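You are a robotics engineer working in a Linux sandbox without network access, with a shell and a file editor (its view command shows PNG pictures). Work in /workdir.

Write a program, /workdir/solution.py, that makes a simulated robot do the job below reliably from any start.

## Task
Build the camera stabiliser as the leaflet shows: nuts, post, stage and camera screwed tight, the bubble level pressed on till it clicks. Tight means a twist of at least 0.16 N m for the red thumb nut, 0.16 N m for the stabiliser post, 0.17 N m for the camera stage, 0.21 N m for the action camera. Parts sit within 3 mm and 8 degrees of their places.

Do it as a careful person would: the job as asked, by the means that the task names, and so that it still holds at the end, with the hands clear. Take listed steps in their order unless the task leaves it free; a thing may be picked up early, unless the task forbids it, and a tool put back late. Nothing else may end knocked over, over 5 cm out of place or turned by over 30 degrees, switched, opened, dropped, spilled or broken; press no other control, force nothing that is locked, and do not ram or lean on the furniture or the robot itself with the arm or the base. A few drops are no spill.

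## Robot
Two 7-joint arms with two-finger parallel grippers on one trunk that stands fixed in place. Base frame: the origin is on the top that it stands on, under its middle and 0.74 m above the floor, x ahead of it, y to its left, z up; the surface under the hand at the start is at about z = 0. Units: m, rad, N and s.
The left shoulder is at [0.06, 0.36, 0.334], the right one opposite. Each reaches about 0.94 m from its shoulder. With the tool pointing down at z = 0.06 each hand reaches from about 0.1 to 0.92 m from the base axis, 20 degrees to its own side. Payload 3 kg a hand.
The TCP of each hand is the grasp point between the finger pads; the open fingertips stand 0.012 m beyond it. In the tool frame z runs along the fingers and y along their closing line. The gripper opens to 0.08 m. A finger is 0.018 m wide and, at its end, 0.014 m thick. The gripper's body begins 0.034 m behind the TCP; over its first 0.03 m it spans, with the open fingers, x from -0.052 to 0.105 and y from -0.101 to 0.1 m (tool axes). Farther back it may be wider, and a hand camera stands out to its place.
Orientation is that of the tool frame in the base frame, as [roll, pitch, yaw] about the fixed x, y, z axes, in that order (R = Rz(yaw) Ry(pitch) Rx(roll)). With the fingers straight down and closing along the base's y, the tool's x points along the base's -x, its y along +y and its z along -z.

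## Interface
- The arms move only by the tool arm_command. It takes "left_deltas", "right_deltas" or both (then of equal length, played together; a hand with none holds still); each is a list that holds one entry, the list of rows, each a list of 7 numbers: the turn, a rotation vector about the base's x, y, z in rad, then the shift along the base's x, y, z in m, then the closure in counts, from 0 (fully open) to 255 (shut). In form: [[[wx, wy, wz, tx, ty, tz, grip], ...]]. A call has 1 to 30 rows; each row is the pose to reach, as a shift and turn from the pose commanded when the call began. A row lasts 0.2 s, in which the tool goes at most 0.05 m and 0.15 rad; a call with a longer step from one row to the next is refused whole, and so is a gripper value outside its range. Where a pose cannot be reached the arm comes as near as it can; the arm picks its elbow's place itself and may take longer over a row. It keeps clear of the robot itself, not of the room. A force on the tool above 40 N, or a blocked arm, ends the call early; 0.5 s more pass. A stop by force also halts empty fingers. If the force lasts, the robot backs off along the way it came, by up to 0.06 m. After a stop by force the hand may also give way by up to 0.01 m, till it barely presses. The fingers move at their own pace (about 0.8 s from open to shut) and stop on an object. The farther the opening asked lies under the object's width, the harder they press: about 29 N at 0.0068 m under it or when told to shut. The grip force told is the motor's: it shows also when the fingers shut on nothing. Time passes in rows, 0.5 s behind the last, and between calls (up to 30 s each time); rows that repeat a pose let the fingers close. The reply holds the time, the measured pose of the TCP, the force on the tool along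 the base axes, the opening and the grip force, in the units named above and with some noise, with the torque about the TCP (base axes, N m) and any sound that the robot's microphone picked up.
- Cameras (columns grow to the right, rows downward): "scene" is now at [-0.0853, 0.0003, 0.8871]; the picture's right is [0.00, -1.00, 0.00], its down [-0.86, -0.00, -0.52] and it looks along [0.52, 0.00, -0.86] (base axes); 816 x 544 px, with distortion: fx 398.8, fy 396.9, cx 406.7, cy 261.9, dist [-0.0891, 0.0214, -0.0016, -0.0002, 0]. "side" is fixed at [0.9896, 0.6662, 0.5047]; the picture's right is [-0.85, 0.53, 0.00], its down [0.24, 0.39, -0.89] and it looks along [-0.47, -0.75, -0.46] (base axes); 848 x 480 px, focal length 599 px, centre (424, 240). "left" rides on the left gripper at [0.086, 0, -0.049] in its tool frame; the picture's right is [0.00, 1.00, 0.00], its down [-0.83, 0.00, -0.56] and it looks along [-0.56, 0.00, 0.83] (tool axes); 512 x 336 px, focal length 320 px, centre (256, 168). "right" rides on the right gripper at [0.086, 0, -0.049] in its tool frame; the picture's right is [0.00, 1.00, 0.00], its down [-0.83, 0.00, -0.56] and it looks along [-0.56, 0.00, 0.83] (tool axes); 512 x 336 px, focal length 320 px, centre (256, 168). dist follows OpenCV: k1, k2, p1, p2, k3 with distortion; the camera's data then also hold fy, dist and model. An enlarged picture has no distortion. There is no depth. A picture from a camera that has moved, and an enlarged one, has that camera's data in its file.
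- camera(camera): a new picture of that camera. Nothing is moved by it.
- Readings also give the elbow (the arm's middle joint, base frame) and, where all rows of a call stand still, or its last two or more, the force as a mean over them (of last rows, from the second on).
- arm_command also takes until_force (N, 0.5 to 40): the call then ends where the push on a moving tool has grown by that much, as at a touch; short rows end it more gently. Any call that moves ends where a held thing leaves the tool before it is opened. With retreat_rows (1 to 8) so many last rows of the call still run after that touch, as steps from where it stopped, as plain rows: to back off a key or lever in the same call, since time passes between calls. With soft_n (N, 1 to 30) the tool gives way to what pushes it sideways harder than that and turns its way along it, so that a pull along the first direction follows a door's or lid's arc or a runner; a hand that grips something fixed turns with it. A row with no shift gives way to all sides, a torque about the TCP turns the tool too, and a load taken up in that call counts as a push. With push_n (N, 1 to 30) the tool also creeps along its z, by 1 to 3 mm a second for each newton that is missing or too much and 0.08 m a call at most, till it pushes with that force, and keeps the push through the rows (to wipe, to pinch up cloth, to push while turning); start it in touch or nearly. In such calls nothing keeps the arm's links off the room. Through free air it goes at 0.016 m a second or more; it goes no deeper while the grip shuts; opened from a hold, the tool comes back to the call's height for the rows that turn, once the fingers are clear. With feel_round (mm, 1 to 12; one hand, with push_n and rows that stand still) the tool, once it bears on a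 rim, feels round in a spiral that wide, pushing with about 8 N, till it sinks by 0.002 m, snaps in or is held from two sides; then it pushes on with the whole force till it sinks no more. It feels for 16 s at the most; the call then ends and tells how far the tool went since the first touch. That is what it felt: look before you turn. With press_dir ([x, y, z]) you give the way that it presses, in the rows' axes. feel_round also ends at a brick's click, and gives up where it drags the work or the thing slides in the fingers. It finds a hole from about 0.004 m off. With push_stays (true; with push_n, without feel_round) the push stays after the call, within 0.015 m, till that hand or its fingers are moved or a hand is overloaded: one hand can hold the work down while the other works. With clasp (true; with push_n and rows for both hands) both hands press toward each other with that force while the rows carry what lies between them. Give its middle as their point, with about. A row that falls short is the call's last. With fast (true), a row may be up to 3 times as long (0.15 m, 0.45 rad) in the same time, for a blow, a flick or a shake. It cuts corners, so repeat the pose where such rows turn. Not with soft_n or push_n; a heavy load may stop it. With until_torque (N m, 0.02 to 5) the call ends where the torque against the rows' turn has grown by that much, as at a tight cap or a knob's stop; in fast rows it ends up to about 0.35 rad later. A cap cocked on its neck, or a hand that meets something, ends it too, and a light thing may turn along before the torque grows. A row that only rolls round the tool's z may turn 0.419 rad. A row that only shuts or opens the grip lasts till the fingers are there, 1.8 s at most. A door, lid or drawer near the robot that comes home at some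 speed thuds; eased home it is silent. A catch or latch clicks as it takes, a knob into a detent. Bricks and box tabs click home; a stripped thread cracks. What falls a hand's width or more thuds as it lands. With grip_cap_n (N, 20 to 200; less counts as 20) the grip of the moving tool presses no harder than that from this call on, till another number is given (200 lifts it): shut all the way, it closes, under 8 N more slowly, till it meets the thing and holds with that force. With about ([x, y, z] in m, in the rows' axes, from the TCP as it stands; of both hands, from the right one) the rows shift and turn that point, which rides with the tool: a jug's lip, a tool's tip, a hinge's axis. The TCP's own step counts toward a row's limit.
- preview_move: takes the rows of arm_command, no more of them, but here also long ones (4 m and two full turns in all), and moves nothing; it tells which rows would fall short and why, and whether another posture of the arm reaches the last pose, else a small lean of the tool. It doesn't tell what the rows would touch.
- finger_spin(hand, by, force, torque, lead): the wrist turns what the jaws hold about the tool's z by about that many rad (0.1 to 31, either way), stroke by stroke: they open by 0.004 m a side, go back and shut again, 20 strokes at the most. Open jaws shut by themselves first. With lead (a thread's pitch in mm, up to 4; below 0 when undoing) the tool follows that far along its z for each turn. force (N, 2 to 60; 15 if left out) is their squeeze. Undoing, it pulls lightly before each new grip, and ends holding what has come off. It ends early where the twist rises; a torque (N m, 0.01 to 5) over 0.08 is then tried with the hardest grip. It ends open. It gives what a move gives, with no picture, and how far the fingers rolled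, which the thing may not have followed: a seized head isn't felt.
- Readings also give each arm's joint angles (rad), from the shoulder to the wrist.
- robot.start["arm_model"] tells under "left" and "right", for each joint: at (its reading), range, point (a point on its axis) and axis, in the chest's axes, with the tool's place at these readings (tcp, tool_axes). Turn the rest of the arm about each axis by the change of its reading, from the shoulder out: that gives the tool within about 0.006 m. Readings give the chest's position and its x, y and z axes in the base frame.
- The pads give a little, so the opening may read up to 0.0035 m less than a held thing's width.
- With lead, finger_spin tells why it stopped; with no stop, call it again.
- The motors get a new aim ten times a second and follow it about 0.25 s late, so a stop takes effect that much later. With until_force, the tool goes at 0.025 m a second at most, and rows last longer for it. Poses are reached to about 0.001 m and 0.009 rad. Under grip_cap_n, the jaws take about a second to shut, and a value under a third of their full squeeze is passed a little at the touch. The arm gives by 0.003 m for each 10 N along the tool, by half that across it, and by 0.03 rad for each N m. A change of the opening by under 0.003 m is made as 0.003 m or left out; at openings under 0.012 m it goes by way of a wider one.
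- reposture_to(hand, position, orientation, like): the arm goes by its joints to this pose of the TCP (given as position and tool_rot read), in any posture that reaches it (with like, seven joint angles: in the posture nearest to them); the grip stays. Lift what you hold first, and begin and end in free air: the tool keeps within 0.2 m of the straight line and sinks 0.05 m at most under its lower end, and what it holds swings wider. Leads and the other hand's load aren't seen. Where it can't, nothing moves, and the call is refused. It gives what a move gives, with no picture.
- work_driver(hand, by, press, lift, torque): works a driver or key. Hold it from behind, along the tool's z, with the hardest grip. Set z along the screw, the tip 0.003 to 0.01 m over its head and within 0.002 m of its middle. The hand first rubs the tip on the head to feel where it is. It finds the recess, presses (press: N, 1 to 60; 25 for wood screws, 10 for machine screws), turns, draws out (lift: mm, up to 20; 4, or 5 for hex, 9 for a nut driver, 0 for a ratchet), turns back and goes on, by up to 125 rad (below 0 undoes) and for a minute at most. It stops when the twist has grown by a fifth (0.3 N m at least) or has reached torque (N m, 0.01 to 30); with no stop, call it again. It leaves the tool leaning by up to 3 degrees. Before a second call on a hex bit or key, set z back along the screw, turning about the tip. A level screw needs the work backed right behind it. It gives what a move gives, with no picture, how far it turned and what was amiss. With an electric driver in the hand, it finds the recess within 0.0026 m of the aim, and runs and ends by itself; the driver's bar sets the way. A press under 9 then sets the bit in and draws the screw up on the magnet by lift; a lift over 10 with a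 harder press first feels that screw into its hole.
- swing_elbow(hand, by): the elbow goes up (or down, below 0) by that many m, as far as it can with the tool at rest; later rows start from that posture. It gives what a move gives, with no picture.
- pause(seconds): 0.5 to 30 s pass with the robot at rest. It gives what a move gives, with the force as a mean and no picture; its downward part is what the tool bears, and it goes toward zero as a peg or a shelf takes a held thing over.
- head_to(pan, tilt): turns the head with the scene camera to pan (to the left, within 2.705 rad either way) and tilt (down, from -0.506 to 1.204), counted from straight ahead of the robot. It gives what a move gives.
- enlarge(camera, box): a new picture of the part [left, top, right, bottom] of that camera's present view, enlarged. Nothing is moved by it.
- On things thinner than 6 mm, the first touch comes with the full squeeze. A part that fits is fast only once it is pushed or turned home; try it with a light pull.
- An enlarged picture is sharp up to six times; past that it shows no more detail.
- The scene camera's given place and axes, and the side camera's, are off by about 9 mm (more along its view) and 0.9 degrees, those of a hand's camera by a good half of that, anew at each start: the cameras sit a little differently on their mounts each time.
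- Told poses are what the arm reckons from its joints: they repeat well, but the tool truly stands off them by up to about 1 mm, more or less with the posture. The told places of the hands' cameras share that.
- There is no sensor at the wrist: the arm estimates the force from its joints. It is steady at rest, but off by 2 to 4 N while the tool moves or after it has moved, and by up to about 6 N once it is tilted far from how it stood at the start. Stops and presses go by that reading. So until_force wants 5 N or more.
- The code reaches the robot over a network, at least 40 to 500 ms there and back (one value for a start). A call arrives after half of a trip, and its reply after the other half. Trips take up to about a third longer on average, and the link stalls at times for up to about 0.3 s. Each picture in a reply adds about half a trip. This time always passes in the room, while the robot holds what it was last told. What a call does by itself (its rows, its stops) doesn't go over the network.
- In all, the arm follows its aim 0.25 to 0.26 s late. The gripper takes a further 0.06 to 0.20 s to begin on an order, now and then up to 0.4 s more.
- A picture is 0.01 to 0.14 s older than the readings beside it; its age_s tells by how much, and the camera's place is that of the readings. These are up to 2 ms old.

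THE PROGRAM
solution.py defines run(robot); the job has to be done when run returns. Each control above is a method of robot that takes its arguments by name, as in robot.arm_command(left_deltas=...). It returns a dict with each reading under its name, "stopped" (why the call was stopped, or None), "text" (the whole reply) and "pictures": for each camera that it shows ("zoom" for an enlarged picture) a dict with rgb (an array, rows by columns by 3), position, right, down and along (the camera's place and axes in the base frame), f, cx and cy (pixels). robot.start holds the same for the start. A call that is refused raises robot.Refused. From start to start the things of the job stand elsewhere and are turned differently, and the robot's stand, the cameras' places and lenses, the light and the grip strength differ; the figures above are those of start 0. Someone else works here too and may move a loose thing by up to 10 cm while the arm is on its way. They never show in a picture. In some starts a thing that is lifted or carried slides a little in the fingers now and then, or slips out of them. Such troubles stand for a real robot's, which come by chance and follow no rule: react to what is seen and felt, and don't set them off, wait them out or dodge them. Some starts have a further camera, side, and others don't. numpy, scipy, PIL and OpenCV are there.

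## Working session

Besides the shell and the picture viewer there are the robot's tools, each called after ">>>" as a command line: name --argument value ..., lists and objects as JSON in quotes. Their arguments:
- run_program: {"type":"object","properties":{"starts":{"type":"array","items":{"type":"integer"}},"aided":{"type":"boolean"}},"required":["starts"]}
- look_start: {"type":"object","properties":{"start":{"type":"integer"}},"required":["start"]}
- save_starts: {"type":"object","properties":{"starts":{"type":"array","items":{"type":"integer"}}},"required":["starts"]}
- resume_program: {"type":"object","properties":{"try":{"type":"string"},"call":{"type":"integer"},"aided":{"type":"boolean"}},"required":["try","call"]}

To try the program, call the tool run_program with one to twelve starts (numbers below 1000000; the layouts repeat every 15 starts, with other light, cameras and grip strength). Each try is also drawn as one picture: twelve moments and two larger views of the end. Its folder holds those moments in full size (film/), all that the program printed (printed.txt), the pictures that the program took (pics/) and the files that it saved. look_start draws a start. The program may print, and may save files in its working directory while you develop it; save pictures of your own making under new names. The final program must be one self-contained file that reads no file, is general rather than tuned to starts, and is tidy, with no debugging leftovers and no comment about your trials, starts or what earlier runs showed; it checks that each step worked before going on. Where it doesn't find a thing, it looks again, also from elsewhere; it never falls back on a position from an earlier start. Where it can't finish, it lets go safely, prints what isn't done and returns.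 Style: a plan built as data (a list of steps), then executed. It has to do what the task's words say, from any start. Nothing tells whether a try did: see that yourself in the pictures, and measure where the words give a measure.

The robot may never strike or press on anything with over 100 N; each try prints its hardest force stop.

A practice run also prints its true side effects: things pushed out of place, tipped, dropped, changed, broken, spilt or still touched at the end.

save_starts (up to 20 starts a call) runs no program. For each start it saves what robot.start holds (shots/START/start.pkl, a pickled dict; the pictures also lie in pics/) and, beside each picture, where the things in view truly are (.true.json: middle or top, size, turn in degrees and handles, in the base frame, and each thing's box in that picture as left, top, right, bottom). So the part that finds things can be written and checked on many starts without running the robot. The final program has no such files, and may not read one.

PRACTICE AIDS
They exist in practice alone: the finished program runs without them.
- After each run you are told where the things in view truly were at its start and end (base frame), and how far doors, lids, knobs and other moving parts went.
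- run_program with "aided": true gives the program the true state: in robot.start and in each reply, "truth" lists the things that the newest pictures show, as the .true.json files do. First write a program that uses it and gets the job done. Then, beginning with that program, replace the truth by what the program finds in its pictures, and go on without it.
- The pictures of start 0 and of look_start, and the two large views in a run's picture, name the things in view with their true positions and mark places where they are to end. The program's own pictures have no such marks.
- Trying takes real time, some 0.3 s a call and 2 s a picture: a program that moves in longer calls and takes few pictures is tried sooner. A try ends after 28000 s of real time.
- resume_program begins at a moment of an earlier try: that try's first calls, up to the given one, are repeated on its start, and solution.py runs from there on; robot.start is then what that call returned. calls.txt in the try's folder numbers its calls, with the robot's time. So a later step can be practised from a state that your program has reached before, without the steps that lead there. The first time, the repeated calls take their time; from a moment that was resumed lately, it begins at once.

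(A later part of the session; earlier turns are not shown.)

```bash
cd /workdir; sed -n 460,880p src/f_job.py
```

```text
    # ---- mounting

    def lowest(self, tool, tip):
        """A tool pose, raised so far that the palm stays over a pin's tip."""
        return raised(tool, tip[2] - PALM + 3 * MM) if norm((tool.p - tip)[:2]) < 0.02 else tool

    def way_to_seat(self, course, step):
        """The course, carried on till its load hangs over its pin."""
        seat, (carrier, tip) = self.seat(step), self.pin(step)
        tip = carrier.pose(tip)
        yaws = sorted(range(-180, 180, 15), key=abs) if step.heading is None else [step.heading]
        tools = [seat @ upright((0, 0, 0), yaw * DEG) @ course.load.pose.inverse() for yaw in yaws]
        if step.kind.round:
            tools.sort(key=lambda t: abs(lean_and_roll(course.pose, t)[1]) + abs(wrapped(t.yaw - np.pi)))
        elif tools[0].axis[2] > -0.9:
            tools.sort(key=lambda t: -t.axis @ (Y * -np.sign(course.arm.shoulder[1]) + 0.3 * X))
        for tool in tools:
            low = self.lowest(tool.shifted(Z * MM), tip)
            opened = course.but(gap=min(FULL_GAP, course.gap + 0.012 * (course.arm.load is not None)))
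            away = line(low, low.shifted(-low.axis * BACK_OFF), 0.01)
            if opened.is_clear([low, *away], CLOSE, self.bench.built):
                over = course.travel(tool.shifted(Z * (tip[2] - seat.p[2] + HOVER)))
                if over.straight(low, close_to=self.bench.built).straight(away[-1], close_to=self.bench.built):
                    return over
        return course.but(q=None)

    def free_roll(self, arm, sense):
        """How far the hand can roll where it is."""
        course = Course(arm)
        room = course.roll_room(sense)
        for angle in np.arange(0.2, room + 0.2, 0.2):
            if not course.is_clear([arm.pose.turned(Z * sense * angle).shifted(Z * 3 * MM)], CLOSE, self.bench.built):
                return angle - 0.2
        return room

    def line_up(self, arm, step):
        """Brings the held part over its pin by sight. Returns the pin's tip and the tool's pose at home."""
        for _ in range(3):
            carrier, tip = self.pin(step)
            part = arm.load.moved(arm.pose)
            view = arm.snap(np.vstack([part.hull, around(carrier.pose(tip), 0.04)]))
            part = self.measure_load(arm, view)
            if arm.pose.axis[2] < -0.7:
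                self.eyes.follow_work(view, [part])
                others, carrier = [part, *self.bench.apart_from(carrier, self.bench.mat)], copy(carrier)
                lean = 0.3 * (carrier.kind is POST)
                fit([carrier], [view], (2, 1.5, 1, 1), (1.5, 1.5, 0.1, lean, lean, 2), others, about=carrier.pose(tip))
            else:
                part = self.eyes.relate(part, arm.pose.p)
                arm.load = part.moved(arm.pose.inverse())
            tip = carrier.pose(tip)
            level = part.pose.turned(swing(part.pose.axis, Z))
            if step.heading is not None:
                level = upright(tip, self.seat(step).yaw + step.heading * DEG)
            over = Pose(np.r_[tip[:2], tip[2] + HOVER], level.R) @ arm.load.pose.inverse()
            if norm((part.pose.p - tip)[:2]) < 1.5 * MM and norm(turn_vector(level.R @ part.pose.R.T)) < 2 * DEG:
                break
            arm.go(over, 0.02)
        return tip, over.shifted(Z * (self.seat(step).p[2] - tip[2] - HOVER))

    def press(self, arm):
        """Pushes down firmly and eases off again."""
        arm.go(arm.aim.shifted(-Z * 0.018), 0.001, until_force=PRESS)
        arm.go(raised(arm.aim, arm.pose.p[2]))

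    def thread_bites(self, arm, step, entered):
        """Turns the held part a little under a light push: it has caught if it sinks in or stands a light pull.

        If it has not, it is turned back, so that the work cannot come up with it.
        """
        angle = min(0.9, self.free_roll(arm, -1))
        arm.roll(-angle, ROW_TURN, about=arm.pose(arm.load.pose.p), push_n=TOUCH)
        height, seated = arm.pose.p[2], arm.aim.shifted(Z * MM)
        bites = height < entered
        if not bites:
            arm.go(seated.shifted(Z * 5 * MM), 0.002)
            bites = -arm.force[2] - SPRING * (arm.pose.p[2] - height) > PULL
        arm.go(seated, 0.002)
        if bites:
            self.turned = angle
        else:
            back = min(angle + 0.3 * step.kind.round, self.free_roll(arm, 1))
            arm.roll(back, ROW_TURN, about=arm.pose(arm.load.pose.p))
        return bites

    def thread_on(self, arm, step):
        """Lowers the held part onto its pin, as far as it goes without turning."""
        for attempt in range(4):
            tip, home = self.line_up(arm, step)
            length = tip[2] - self.seat(step).p[2]
            arm.settle(home.shifted(Z * (length + 3 * MM)), arm.load.pose.p)
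            arm.clicked, self.turned, entered = False, 0.0, home.p[2] + length - step.entry * MM

            def slips_on(place):
                arm.go(Pose(np.r_[place.p[:2], self.lowest(home, tip).p[2]], place.R), 0.005, until_force=TOUCH)
                if step.push_fit and self.push_to_click(arm, step, home, False):
                    return True
                return arm.pose.p[2] < entered or step.turns and self.thread_bites(arm, step, entered)

            is_on = slips_on(home)
            if attempt and not is_on:
                arm.follow([arm.aim] * 3, push_n=TOUCH, feel_round=3 + attempt, press_dir=[0, 0, -1])
                is_on = slips_on(arm.aim)
            if is_on:
                return home.shifted((arm.pose.p - home.p) * (1, 1, 0))
            arm.go(raised(arm.aim, home.p[2] + length + HOVER), 0.01)
        raise Failed(f"the {step.kind.name} does not go onto its pin")

    def sight(self, arm, step, part):
        """Measures a part on its pin, from a second side if need be. Tells whether it is there."""
        kind, view = step.kind, None
        reach = kind.radius if kind.round else 1.5 * kind.radius
        for _ in range(2):
            points = around(part.pose(Z * kind.height / 2), reach + 0.04)
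            view = self.eyes.look(arm, points, 0.14 + 1.5 * reach, part, view)
            seen = self.find_on_pin(view, step, part)
            if seen.score > PLAUSIBLE:
                part.pose, part.score = seen.pose, seen.score
                return True
        return False

    def find_on_pin(self, view, step, part):
        bench, kind = self.bench, step.kind
        with bench.without(part):
            self.eyes.follow_work(view, [part], twisted=bool(step.turns))
            seat, (carrier, tip) = self.seat(step), self.pin(step)
            others, guesses = bench.apart_from(bench.mat), []
        highest = carrier.pose(tip)[2] - seat.p[2] if part is self.pending else MM
        for height, yaw in product(np.arange(0, highest, 3 * MM), range(0, 360, 360 if kind.round else 10)):
            pose = seat @ upright(Z * height, yaw * DEG) @ kind.hanging
            guesses.append(Thing(kind, pose))
            slide(view, guesses[-1], others, 1.5 * MM)
            guesses[-1].pose = pose
        guesses = sorted(guesses, key=lambda g: -g.score)[:4]
        for guess in guesses:
            fit([guess], [view], (4, 3, 2, 1.5, 1), (0.2, 0.2, 3, 0, 0, 0 if kind.round else 8), others, about=seat.p)
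            guess.score = likeness([guess], [view], others) * (guess.pose.p[2] > seat.p[2] - 5 * MM)
        return max(guesses, key=lambda g: g.score)

    def holds(self, arm, part):
        """The grasps for a part that sits on its pin, each with the course to just before it and on to it."""
        for grasp in sorted(grasps(self.bench, part, True),
                            key=lambda g: self.effort(arm, g) + 0.1 * abs(wrapped(g.pose.yaw - np.pi))):
            before = Course(arm, grasp.gap).travel(grasp.before)
            there = before.straight(grasp.pose, close_to=[part])
            if there:
                yield grasp, before, there

    def take_hold(self, arm, part):
        """Grips a part that sits on its pin, from above."""
        for grasp, course, _ in self.holds(arm, part):
            if grasp.pose.axis[2] < -0.99:
                return self.grip(arm, part, grasp, course)
        raise Failed(f"found no way to grip the {part.kind.name} on its pin")

    def drive(self, arm, step, drive_home, home, again):
        """Drives the held part home and lets go of it. Tells whether that felt right."""
        if not self.pending:
            self.pending = arm.load.moved(arm.pose)
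            self.bench.built.append(self.pending)
        try:
            with self.bench.without(self.pending):
                return drive_home(arm, step, home, again)
        finally:
            self.let_go(arm)

    def bring(self, arm, step):
        """Carries the held part to its pin and sets it on. If it is lost over the pin, it may have fallen onto it."""
        try:
            arm.run(self.way_to_seat(Course(arm), step))
            if step.turns and step.kind.round:
                arm.roll(max(0.0, self.free_roll(arm, 1) - 0.6))
            return self.thread_on(arm, step)
        except Slipped as slip:
            if norm((slip.part.pose.p - self.seat(step).p)[:2]) < 0.02:
                self.pending, self.turned = Thing(step.kind, self.seat(step)), 0.0
                self.bench.built.append(self.pending)
            raise

    def mount(self, step, drive_home):
        if self.pending:
            arm, felt_home = self.eyes.take(self.eyes.nearest_arms(self.pending.centre + Y * step.side)[0]), False
        else:
            arm = self.fetch(step)
            felt_home = self.drive(arm, step, drive_home, self.bring(arm, step), False)
        for tolerance in (3.2 * MM, 4.5 * MM, 4.5 * MM):
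            if not self.sight(arm, step, self.pending):
                self.bench.built.remove(self.pending)
                self.pending = None
                raise Failed(f"the {step.kind.name} is not on its pin")
            height = self.pending.pose.p[2] - self.seat(step).p[2]
            if felt_home and height < tolerance:
                self.pending.pose = upright(self.seat(step).p, self.pending.pose.yaw) @ step.kind.hanging
                self.pending = None
                return
            self.take_hold(arm, self.pending)
            felt_home = self.drive(arm, step, drive_home, arm.aim.shifted(-Z * height), True)
        raise Failed(f"the {step.kind.name} does not go home")

    def push_down(self, arm, step, home, again):
        if again:
            arm.go(home, 0.003, until_force=2 * TOUCH)
        return True

    def push_to_click(self, arm, step, home, again):
        if again or not arm.clicked:
            self.press(arm)
        return arm.clicked or again

    def try_twist(self, arm, gap):
        """Turns the held part on by a hair and opens the fingers. Returns the twist that this takes off the wrist."""
        arm.roll(-NUDGE, NUDGE * 0.6)
        twist, arm.load = arm.torque[2], None
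        arm.set_gap(gap)
        return abs(twist - arm.torque[2])

    def turn_tight(self, arm, step, home, again):
        """Screws the held part down in strokes till, at the end of its thread, it bears its twist twice running."""
        width, axis, part, twists = arm.gap, arm.pose(arm.load.pose.p), self.pending, []
        length = step.turns * 2 * np.pi
        give_up = max(self.turned, length) + 5 * np.pi
        if again:
            arm.go(home, 0.003, until_force=TOUCH)
            twists = [BEARS]  # it may be tight already
        for _ in range(int(3 * step.turns) + 18):
            room, before = self.free_roll(arm, -1) - 3 * NUDGE, arm.pose
            whole = min(room, max(abs(length - self.turned), 3 * NUDGE))
            quick = np.clip(length - LAST_BIT - self.turned, 0, whole)
            strokes = (quick, ROW_ROLL, 0.4), (whole - quick, 0.12 if width < 0.03 else 0.06, step.brake)
            for angle, rate, brake in strokes if room > 0.3 and not twists else ():
                sink = min(angle * THREAD_PITCH / (2 * np.pi), max(0.0, arm.aim.p[2] - home.p[2]))
                if angle > NUDGE and arm.roll(-angle, rate, sink, axis, until_torque=brake):
                    break
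            twist = self.try_twist(arm, width + 0.012 if step.kind.round else FULL_GAP)
            twists = [*twists, twist] if twist > BEARS else []
            stroke = (0.2 + lean_and_roll(before, arm.pose)[1]) % (2 * np.pi) - 0.2
            part.pose, self.turned = part.pose.turned(-Z * stroke), self.turned + stroke
            faces_ahead = step.kind.round or not DEG < wrapped(part.pose.yaw - self.seat(step).yaw) < 25 * DEG
            is_tight = min([0, 0, *twists][-2:]) > step.twist and self.turned > length - LAST_BIT
            if is_tight and faces_ahead or len(twists) == 7:
                return True
            if self.turned > give_up:
                break
            arm.relax()
            arm.go(Pose(np.r_[axis[:2], max(arm.aim.p[2], home.p[2])], turn(swing(arm.aim.axis, -Z)) @ arm.aim.R))
            if self.free_roll(arm, -1) < (2 * NUDGE if twists else 2):
                back = self.free_roll(arm, 1)
                arm.roll(back if step.kind.round else np.pi * (back >= np.pi))
            arm.set_gap(0)
            if abs(arm.gap - width) > 3 * MM:
                raise Failed(f"the {step.kind.name} has come off its thread")
            axis = arm.aim.p
        return False

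    # ---- the steps

    def look_round(self, step):
        self.bench.clear()
        self.eyes.first_survey()

    def tune_cameras(self, step):
        for arm in self.arms[::-1]:
            if not arm.calibrated:
                self.eyes.calibrate(self.eyes.take(arm))

    def slide_on(self, step):
        self.mount(step, self.push_down)

    def screw_on(self, step):
        self.mount(step, self.turn_tight)

    def press_on(self, step):
        self.mount(step, self.push_to_click)

    def stays_in_reach(self, thing):
        with self.foreseen(thing):
            roomy = [grasp for grasp in grasps(self.bench, thing, False) if grasp.margin == WIDE]
            return any(self.way_to_grasp(arm, thing, grasp)[1] for arm in self.arms for grasp in roomy[:12])

    def make_room(self, step):
        """Moves those parts away that no hand could reach beside the growing stabiliser."""
        self.finish(step)
        near = [t for t in self.bench.loose if t.kind is not POST and norm(t.centre - self.bench.foot.centre) < 0.22]
        for thing in [t for t in near if not self.stays_in_reach(t)]:
            self.move_away(thing)

    def way_to_swing(self, arm, part, pivot, angle):
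        """The most of an angle by which a part can be swung in one grasp, that grasp and the course to it."""
        ways = []
        for grasp, before, course in islice(self.holds(arm, part), 12):
            with self.bench.without(part):
                for partly in np.linspace(0, angle, int(abs(angle) / 0.25) + 2)[1:]:
                    pose = grasp.pose.turned(Z * partly, pivot)
                    course = course.straight(pose, close_to=self.bench.built)
                    if not course.straight(pose.shifted(-pose.axis * BACK_OFF), close_to=self.bench.built):
                        break
                    ways.append((partly, grasp, before))
                else:
                    break
        return max(ways, key=lambda way: abs(way[0]), default=None)

    def point_handle(self, step):
        """Swings the handle round on the post till it points as the leaflet shows."""
        seated, handle = next(s for s in PLAN if s.kind is HANDLE), next(t for t in self.bench.built if t.kind is HANDLE)
        arm = self.eyes.take(max(self.arms, key=lambda arm: norm(arm.pose.p - arm.berth.p)))
        for attempt in range(6):
            if not self.sight(arm, seated, handle):
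                raise Failed("the handle is not to be seen on the post")
            seat = self.seat(seated)
            handle.pose = upright(seat.p, handle.pose.yaw) @ HANDLE.hanging
            off = wrapped(seat.yaw - handle.pose.yaw)
            if abs(off) < 4 * DEG:
                return
            off += np.sign(off) * min(attempt, 2) * DEG
            way = self.way_to_swing(arm, handle, seat.p, off)
            if not way:
                arm = self.eyes.take(arm.other)
                continue
            self.grip(arm, handle, *way[1:])
            arm.roll(way[0], ROW_TURN, about=seat.p, until_torque=seated.brake)
            handle.pose = arm.load.moved(arm.pose).pose
            self.let_go(arm)
        raise Failed("the handle does not point ahead")

    def finish(self, step):
        for arm in self.arms:
            arm.park()

    # ---- carrying out the plan

    def free_hands(self):
        """After a failure: puts down what is held, and backs off."""
        for arm in self.arms:
            arm.aim = arm.pose
            with suppress(Failed, self.robot.Refused):
                if arm.load:
                    arm.go(raised(arm.pose, max(t.top for t in self.bench.built) + arm.load.kind.height + 0.04), 0.01)
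                    self.lay_down(arm)
                    continue
            with suppress(Failed, self.robot.Refused):
                if arm.load:
                    arm.go(Pose(arm.pose.p * (1, 1, 0), arm.pose.R), 0.01, until_force=TOUCH)
            with suppress(self.robot.Refused):
                if norm(arm.pose.p - arm.berth.p) > 0.01:
                    self.let_go(arm)

    def attempt(self, step):
        """Does a step, and after a failure looks round and tries again. Tells whether it is done."""
        for attempt in range(10 if step.needed else 2):
            try:
                if attempt and self.bench.built:
                    self.eyes.survey()
                step.action(self, step)
                return True
            except Exception as trouble:  # whatever went wrong, nothing may stay in the hands
                print(f"{step.name}: {trouble}")
                self.free_hands()
        return False

    def carry_out(self):
        """Works through the plan. Returns the steps that are not done."""
        left_out = []
        while self.to_do:
            step = self.to_do[0]
            if not self.attempt(step):
                if step.needed:
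                    with suppress(Failed, self.robot.Refused):
                        self.finish(step)
                    break
                left_out.append(step)
            self.to_do.pop(0)
        return left_out + self.to_do


@dataclass(eq=False)
class Step:
    name: str
    action: object
    kind: Kind = None
    seat: tuple = None        # the part's place in the foot's frame, in mm
    turns: float = 0          # after which its thread begins to bear
    twist: float = 0          # N m that make it tight
    brake: float = 0.3        # N m at which a turn is broken off
    entry: float = np.inf     # mm by which it has surely slipped over its pin, without a pull to try it
    heading: float = None     # degrees against the foot at which it is set on, to face ahead when it is tight
    side: int = 1             # the hand that is preferred: 1 is the left one
    push_fit: bool = False
    needed: bool = True       # whether the later steps depend on it


STUDS = (STUD_SPACING, -STUD_SPACING)
PLAN = [
    Step("look round", Job.look_round),
    Step("tune the hand cameras", Job.tune_cameras),
    *[Step("put on a large counterweight", Job.slide_on, LARGE, (x, 0, z), entry=6, side=-1)
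      for z in (12, 22) for x in STUDS],
    *[Step("put on a small counterweight", Job.slide_on, SMALL, (x, 0, 32), entry=6, side=-1) for x in STUDS],
    *[Step("screw on a thumb nut", Job.screw_on, NUT, (x, 0, 41), turns=6.41, twist=0.16, entry=3, side=-1)
      for x in STUDS],
    Step("make room round the foot", Job.make_room, needed=False),
    Step("screw on the post", Job.screw_on, POST, (0, 0, 12), turns=3.96, twist=0.16, brake=0.22),
    Step("put on the bearing ring", Job.slide_on, RING, (0, 0, 128), entry=16),
    Step("put on the handle", Job.slide_on, HANDLE, (0, 0, 136), entry=16),
    Step("point the handle ahead", Job.point_handle, needed=False),
    Step("put on the collar", Job.slide_on, COLLAR, (0, 0, 156), entry=16),
    Step("screw on the stage", Job.screw_on, STAGE, (0, 0, 167.5), turns=2.96, twist=0.17),
    Step("screw on the camera", Job.screw_on, CAMERA, (0, 0, 189.5), turns=2.96, twist=0.21, heading=-4),
    Step("press on the bubble level", Job.press_on, LEVEL, (0, 0, 233.5), entry=3, push_fit=True),
    Step("point the handle ahead again", Job.point_handle, needed=False),
    Step("take the hands away", Job.finish),
]


def run(robot):
    not_done = Job(robot, PLAN).carry_out()
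    print("Not done: " + ", ".join(step.name for step in not_done) if not_done else "The stabiliser is built.")
```

```bash
cd /workdir; cat src/d_arm.py
```

```text
# ---------------------------------------------------------------------------- the robot

FULL_GAP, FINGERTIP, PALM = 0.08, 0.012, 0.034
HAND_CAMERA = (0.086, 0, -0.049)
DOWN = np.diag([-1.0, 1.0, -1.0])
ROW_SHIFT, ROW_TURN, ROW_ROLL, MOST_ROWS = 0.045, 0.14, 0.41, 30
REST_POSTURE = [-0.35, -0.52, -0.32, 2.48, -0.17, 1.15, 0.03]
SAFE_HEIGHT = 0.38


@lru_cache(maxsize=None)
def hand_spheres(gap_mm):
    """Spheres that fill the hand: rows of x, y, z and radius in the tool's frame."""
    rows = []
    for side, z in product((1, -1), (10, 4, -2, -8, -15, -22, -29)):
        thickness = 14 + 0.28 * (10 - z)
        rows += [(x, side * (gap_mm / 2 + y), z, 2) for x in (-7, 7) for y in (2, thickness - 2)]
        rows += [(0, side * (gap_mm + thickness) / 2, min(z, 5), 7)]
    rows += [(x, y, -47, 13) for x in (-9, 9) for y in np.linspace(-89, 89, 16)]
    rows += [(0, y, z, 30) for z in (-66, -84) for y in np.linspace(-73, 73, 9)]
    rows += [(-38, y, z, 16) for y in (-8, 8) for z in (-63, -74)] + [(-49, y, -48, 4) for y in (-16, 0, 16)]
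    rows += [(94, 0, -62, 25), (74, 0, -75, 15), (55, 0, -86, 15), (36, 0, -93, 15)]
    rows += [(0, y, -132, 32) for y in (-60, 60)] + [(0, 0, z, 50) for z in range(-130, -290, -30)]
    return np.array(rows) * MM


def placed(spheres, poses):
    return np.vstack([np.c_[pose(spheres[:, :3]), spheres[:, 3]] for pose in poses])


def hand_at(pose, gap):
    return placed(hand_spheres(round(gap / MM)), [pose])


class Bulk:
    """Spheres that block the view."""

    def __init__(self, spheres):
        self.centres, self.radii = spheres[:, :3], spheres[:, 3]

    def blocks(self, points, eye):
        along = unit(points - eye) @ (self.centres - eye).T
        in_line = norm(self.centres - eye) ** 2 - along ** 2 < self.radii ** 2
        return (in_line & (along < norm(points - eye)[:, None])).any(1)


def distance_between(spheres, points):
    return (norm(spheres[:, None, :3] - points) - spheres[:, 3:]).min()


def lean_and_roll(a, b):
    """The turn from a to b, split into a swing of the z axis and a roll about it."""
    lean = swing(a.axis, b.axis)
    return lean, turn_vector(b.R @ (turn(lean) @ a.R).T) @ b.axis


def line(a, b, shift=ROW_SHIFT, angle=ROW_TURN, winding=0):
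    """Evenly spaced poses after a, up to b, with so many more whole rolls on the way."""
    lean, roll = lean_and_roll(a, b)
    roll += winding * 2 * np.pi
    count = int(max(norm(b.p - a.p) / shift, np.hypot(norm(lean), roll) / angle)) + 1
    return [Pose(a.p + (b.p - a.p) * s, turn(lean * s) @ turn(a.axis * roll * s) @ a.R)
            for s in np.arange(1, count + 1) / count]


def raised(pose, height):
    return pose.shifted(Z * max(0.0, height - pose.p[2]))


class Chain:
    """The kinematics of an arm."""

    def __init__(self, model, chest):
        self.zero, self.range = np.array(model["at"]), np.array(model["range"])
        self.points, self.axes = chest(model["point"]), unit(np.array(model["axis"])) @ chest.R.T
        self.tool = chest @ Pose(model["tcp"], Rotation.from_matrix(np.transpose(model["tool_axes"])).as_matrix())

    def forward(self, q):
        """The tool's pose, and a point on each joint's axis with its direction."""
        link, points, axes = Pose(), [], []
        for point, axis, angle in zip(self.points, self.axes, q - self.zero):
            points.append(link(point))
            axes.append(link.R @ axis)
            R = turn(axis * angle)
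            link = link @ Pose(point - R @ point, R)
        return link @ self.tool, np.array(points), np.array(axes)

    def follow(self, q, poses):
        """The last posture and the spheres that the arm sweeps; no posture if out of reach."""
        swept = []
        for pose in poses:
            before = q
            for _ in range(2):
                tool, points, axes = self.forward(q)
                J = np.vstack([np.cross(axes, tool.p - points).T, axes.T])
                miss = np.r_[pose.p - tool.p, cv2.Rodrigues(pose.R @ tool.R.T)[0].ravel()]
                q = q + J.T @ np.linalg.solve(J @ J.T + 1e-6 * np.eye(6), miss)
            at_limit = (q < self.range[:, 0] + 0.08) & (q < before) | (q > self.range[:, 1] - 0.08) & (q > before)
            if at_limit.any() or q[3] < min(0.7, before[3]) or np.abs(q - before).max() > 0.4:
                return None, None
            forearm, inward = np.linspace(points[3], points[5], 6), -axes[5] * np.sign(points[1, 1])
            swept += [np.linspace(points[1], points[3], 5), forearm + 0.075 * inward, forearm - 0.015 * inward,
                      points[6:]]
        return q, np.insert(np.vstack(swept), 3, 0.06, axis=1)


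class Course:
    """A motion that is played through on the models. It is false once it has met an obstacle."""

    def __init__(self, arm, gap=None):
        self.arm, self.pose, self.q, self.load = arm, arm.pose, arm.q, arm.load
        self.gap, self.rows, self.in_reach = gap or arm.gap, [], True
        self.own_base, self.other_arm = arm.middle_line()[:6], arm.other.middle_line()

    def __bool__(self):
        return self.q is not None

    def but(self, **changes):
        course = copy(self)
        vars(course).update(changes)
        return course

    def is_clear(self, poses, margin, close_to=()):
        spheres = hand_spheres(round(self.gap / MM))
        if self.load and not close_to:
            hull = self.load.hull[::len(self.load.kind.hull) // 80 + 1]
            spheres = np.vstack([spheres, np.insert(hull, 3, MM, axis=1)])
        return self.arm.bench.is_clear(placed(spheres, poses), margin, close_to)

    def straight(self, goal, margin=CLOSE, close_to=(), winding=0):
        if not (self and self.is_clear([goal], margin, close_to)
                and self.is_clear(line(self.pose, goal, 0.01, 0.08, winding), margin, close_to)):
            return self.but(q=None)
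        rows = line(self.pose, goal, winding=winding)
        q, links = self.arm.chain.follow(self.q, rows)
        if q is None:
            return self.but(q=None, in_reach=False)
        hand = placed(hand_spheres(80)[::3], rows)
        if not (self.arm.bench.is_clear(links, margin) and distance_between(hand, self.own_base) > 0.11
                and distance_between(np.vstack([hand, links]), self.other_arm) > 0.135):
            return self.but(q=None)
        return self.but(pose=goal, q=q, rows=[*self.rows, *rows, goal])

    def into_the_open(self):
        """Steps aside from the work if it overhangs the hand."""
        bench = self.arm.bench
        if bench.built and not self.is_clear(line(self.pose, raised(self.pose, SAFE_HEIGHT), 0.02), HAIR):
            aside = self.pose.shifted(0.07 * unit((self.pose.p - bench.foot.pose.p) * (1, 1, 0)))
            return self.straight(aside, HAIR) or self
        return self

    def travel(self, goal, margin=WIDE):
        """Up, across and down, as low as the things on the way allow."""
        if not self or not self.is_clear([goal], CLOSE):
            return self.but(q=None)
        start = self.into_the_open()
        for winding in (0, -np.sign(lean_and_roll(start.pose, goal)[1])):
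            lowest = min(start.pose.p[2], goal.p[2])
            for height in np.arange(lowest, max(lowest, SAFE_HEIGHT) + 0.05, 0.04):
                up, over = raised(start.pose, height), raised(goal, height)
                course = start.straight(up, HAIR) if height > start.pose.p[2] else start
                course = course.straight(over, margin, winding=winding)
                course = course.straight(goal) if height > goal.p[2] else course
                if course:
                    return course
                if not course.in_reach:
                    break
        return self.but(q=None)

    def roll_room(self, sense):
        """How far the wrist can still roll, anticlockwise (1) or clockwise (-1) seen from above."""
        rising = int(sense * self.arm.chain.forward(self.q)[2][6, 2] > 0)
        return max(0.0, abs(self.arm.chain.range[6, rising] - self.q[6]) - 0.15)


class Camera:
    def __init__(self, robot, name, bench):
        self.robot, self.name, self.bench = robot, name, bench
        picture = robot.start["pictures"][name]
        self.f, self.size = picture["f"], np.array(picture["rgb"].shape[1::-1])
        self.centre = np.array([picture["cx"], picture["cy"]])
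        self.mount, self.mat_colour = Pose(), MAT_COLOUR * 255

    def enlarge(self, told, points):
        """An enlarged picture of some points, from the camera's told pose."""
        local = (told @ self.mount).local(points)
        pixels = np.clip(self.centre + self.f * local[:, :2] / np.maximum(local[:, 2:], 0.01), 0, self.size)
        half = self.size / 2 * np.clip((np.ptp(pixels, axis=0) / self.size).max(), 1 / 6, 1)
        middle = np.clip((pixels.min(0) + pixels.max(0)) / 2, half, self.size - half)
        box = np.r_[middle - half, middle + half].round().astype(int).tolist()
        return self.robot.enlarge(camera=self.name, box=box)["pictures"]["zoom"]

    def view(self, picture):
        return View(picture, self.mount, self.mat_colour)

    def balance(self, view):
        """Takes the mat's colour from a view that shows enough of it."""
        pixels = np.array(list(product(np.linspace(0.05, 0.95, 16), repeat=2))) * view.size
        points = view.on_plane(pixels, MAT_HEIGHT + MM)
        bare = (self.bench.outside(points) < -0.015) & view.in_sight(points, self.bench.things)
        if bare.mean() > 0.25:
            view.mat_colour = self.mat_colour = view.colour_at(points[bare])
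        return view


class Arm:
    def __init__(self, robot, side, bench):
        self.robot, self.side, self.bench, start = robot, side, bench, robot.start
        chest = Pose(start["chest position"], np.transpose(start["chest axes"]))
        self.chain = Chain(start["arm_model"][side], chest)
        self.shoulder, self.other, self.clicked = self.chain.points[1], None, False
        self.read(start)
        self.aim, self.closure = self.pose, 0.0  # what was last commanded
        self.load = None                         # the held part, in the tool's frame
        self.camera, self.calibrated = Camera(robot, side, bench), False
        self.lens = Pose(HAND_CAMERA, self.pose.R.T @ camera_pose(start["pictures"][side]).R)
        outward = np.sign(self.shoulder[1])
        self.berth = Pose(self.shoulder * (1, 1, 0) + (0.3, 0.26 * outward, 0.36), turn(Z * 0.6 * outward) @ DOWN)

    def read(self, reply):
        def own(name):
            return np.array(reply[f"{self.side}_{name}"])

        self.pose = Pose(own("position"), Rotation.from_euler("xyz", own("tool_rot")).as_matrix())
        self.q, self.gap = own("joint angles"), float(own("finger_gap"))
        self.force, self.torque = own("wrist_force"), own("ft_torque")
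        self.clicked |= "click" in reply["text"] or "snap" in reply["text"]

    def middle_line(self):
        """Points along the arm, from its base to its wrist."""
        corners = [self.shoulder * (1, 1, 0), *self.chain.forward(self.q)[1][1:6:2]]
        return np.vstack([np.linspace(a, b, 6) for a, b in zip(corners, corners[1:])])

    def bulk(self):
        return Bulk(np.vstack([hand_at(self.pose, self.gap), np.insert(self.middle_line(), 3, 0.07, axis=1)]))

    def roll_to(self, pose):
        """How far the wrist has to roll to a pose: the long way round if it has no room for the short one."""
        roll = lean_and_roll(self.pose, pose)[1]
        end = self.q[6] + roll * np.sign(self.chain.axes[6] @ self.chain.tool.axis)
        return abs(roll) if self.chain.range[6, 0] < end < self.chain.range[6, 1] else 2 * np.pi - abs(roll)

    def follow(self, poses, **options):
        """Sends poses as rows. Returns why the arm was stopped, if it was."""
        for first in range(0, len(poses), MOST_ROWS):
            chunk = poses[first:first + MOST_ROWS]
            rows = [[*turn_vector(pose.R @ self.aim.R.T).tolist(), *(pose.p - self.aim.p).tolist(), self.closure]
                    for pose in chunk]
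            reply = self.robot.arm_command(**{f"{self.side}_deltas": [rows]}, **options)
            self.read(reply)
            if reply["stopped"] and "until_force" in options and len(poses) > 1:
                way = unit(chunk[-1].p - self.aim.p)
                self.aim = self.aim.shifted(way * (way @ (self.pose.p - self.aim.p)))
            else:
                self.aim = self.pose if reply["stopped"] or "push_n" in options else chunk[-1]
            if self.load and (self.gap < 0.004 or "left the tool" in str(reply["stopped"])):
                part, self.load = self.load.moved(self.pose), None
                raise Slipped(part)
            if reply["stopped"]:
                return reply["stopped"]
        return None

    def go(self, goal, shift=ROW_SHIFT, **options):
        return self.follow(line(self.aim, goal, shift), **options)

    def run(self, course):
        if not course:
            raise Failed("found no free way")
        if not self.load:
            self.closure = closure_for(course.gap)
        self.relax()
        if self.follow(course.rows) or norm(self.pose.p - course.pose.p) > 0.006:
            raise Failed("the arm was held up on its way")

    def relax(self):
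        """In free air: takes the measured pose for the commanded one if the two have parted."""
        if norm(self.pose.p - self.aim.p) > 1.3 * MM or norm(turn_vector(self.pose.R @ self.aim.R.T)) > 0.6 * DEG:
            self.aim = self.pose

    def settle(self, goal, tip):
        """Comes down to a pose in free air, and again till a point of the tool is well placed."""
        self.go(goal, 0.01)
        for _ in range(2):
            miss = (self.pose(tip) - goal(tip)) * (1, 1, 0)
            if norm(miss) > 0.5 * MM:
                self.aim = self.aim.shifted(0.7 * miss)
                self.follow([goal.shifted(Z * z * MM) for z in (6, 6, 3, 0)])

    def set_gap(self, gap):
        self.closure = closure_for(gap)
        self.follow([self.aim])

    def roll(self, angle, rate=ROW_ROLL, sink=0.0, about=None, **options):
        """Turns about the upright through a point, or through the tool, and sinks meanwhile."""
        about = self.aim.p if about is None else about
        if norm((about - self.aim.p)[:2]) > 0.1 * MM or angle_between(self.aim.axis, -Z) > DEG:
            rate = min(rate, ROW_TURN)
        count = int(abs(angle) / rate) + 1
        return self.follow([self.aim.turned(Z * angle * s, about).shifted(-Z * sink * s)
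                            for s in np.arange(1, count + 1) / count], **options)

    def snap(self, points):
        """A view of some points from the hand, placed by the arm's own reckoning."""
        picture = self.camera.enlarge(self.pose @ self.lens, points)
        tool = Pose(self.pose.p, camera_pose(picture).R @ self.lens.R.T)
        view = self.camera.view({**picture, "position": tool(HAND_CAMERA)})
        view.tool = tool
        view.in_the_way = [Thing(FINGER, view.tool @ upright(Y * side * self.gap / 2, np.arccos(side)))
                           for side in (1, -1)]
        return self.camera.balance(view)

    def park(self):
        """Takes the hand out of the head camera's view and the other arm's way."""
        if norm(self.pose.p - self.berth.p) > 0.01:
            self.aim = self.pose
            self.follow(Course(self).into_the_open().rows)
            inward = unit((self.shoulder - self.pose.p) * (1, 1, 0))
            beyond_reach = max(0.0, norm((self.shoulder - self.pose.p)[:2]) - 0.65)
            over = raised(self.pose, SAFE_HEIGHT - 0.1)
            self.follow(line(self.aim, over) + line(over, raised(over, SAFE_HEIGHT).shifted(inward * beyond_reach)))
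            angles = Rotation.from_matrix(self.berth.R).as_euler("xyz")
            try:
                self.read(self.robot.reposture_to(hand=self.side, position=self.berth.p.tolist(),
                                                  orientation=angles.tolist(), like=REST_POSTURE))
            except self.robot.Refused:
                self.run(Course(self).travel(self.berth))
            self.aim = self.pose

    def unwind(self):
        """Parks the empty hand if the elbow has wandered far to one side, as it does over long rolls."""
        shoulder, elbow, wrist = self.chain.forward(self.q)[1][1:6:2]
        if abs((elbow - shoulder) @ unit(np.cross(wrist - shoulder, Z))) > 0.15:
            self.park()


def closure_for(gap):
    return float(np.clip(255 * (1 - gap / FULL_GAP), 0, 255))
```

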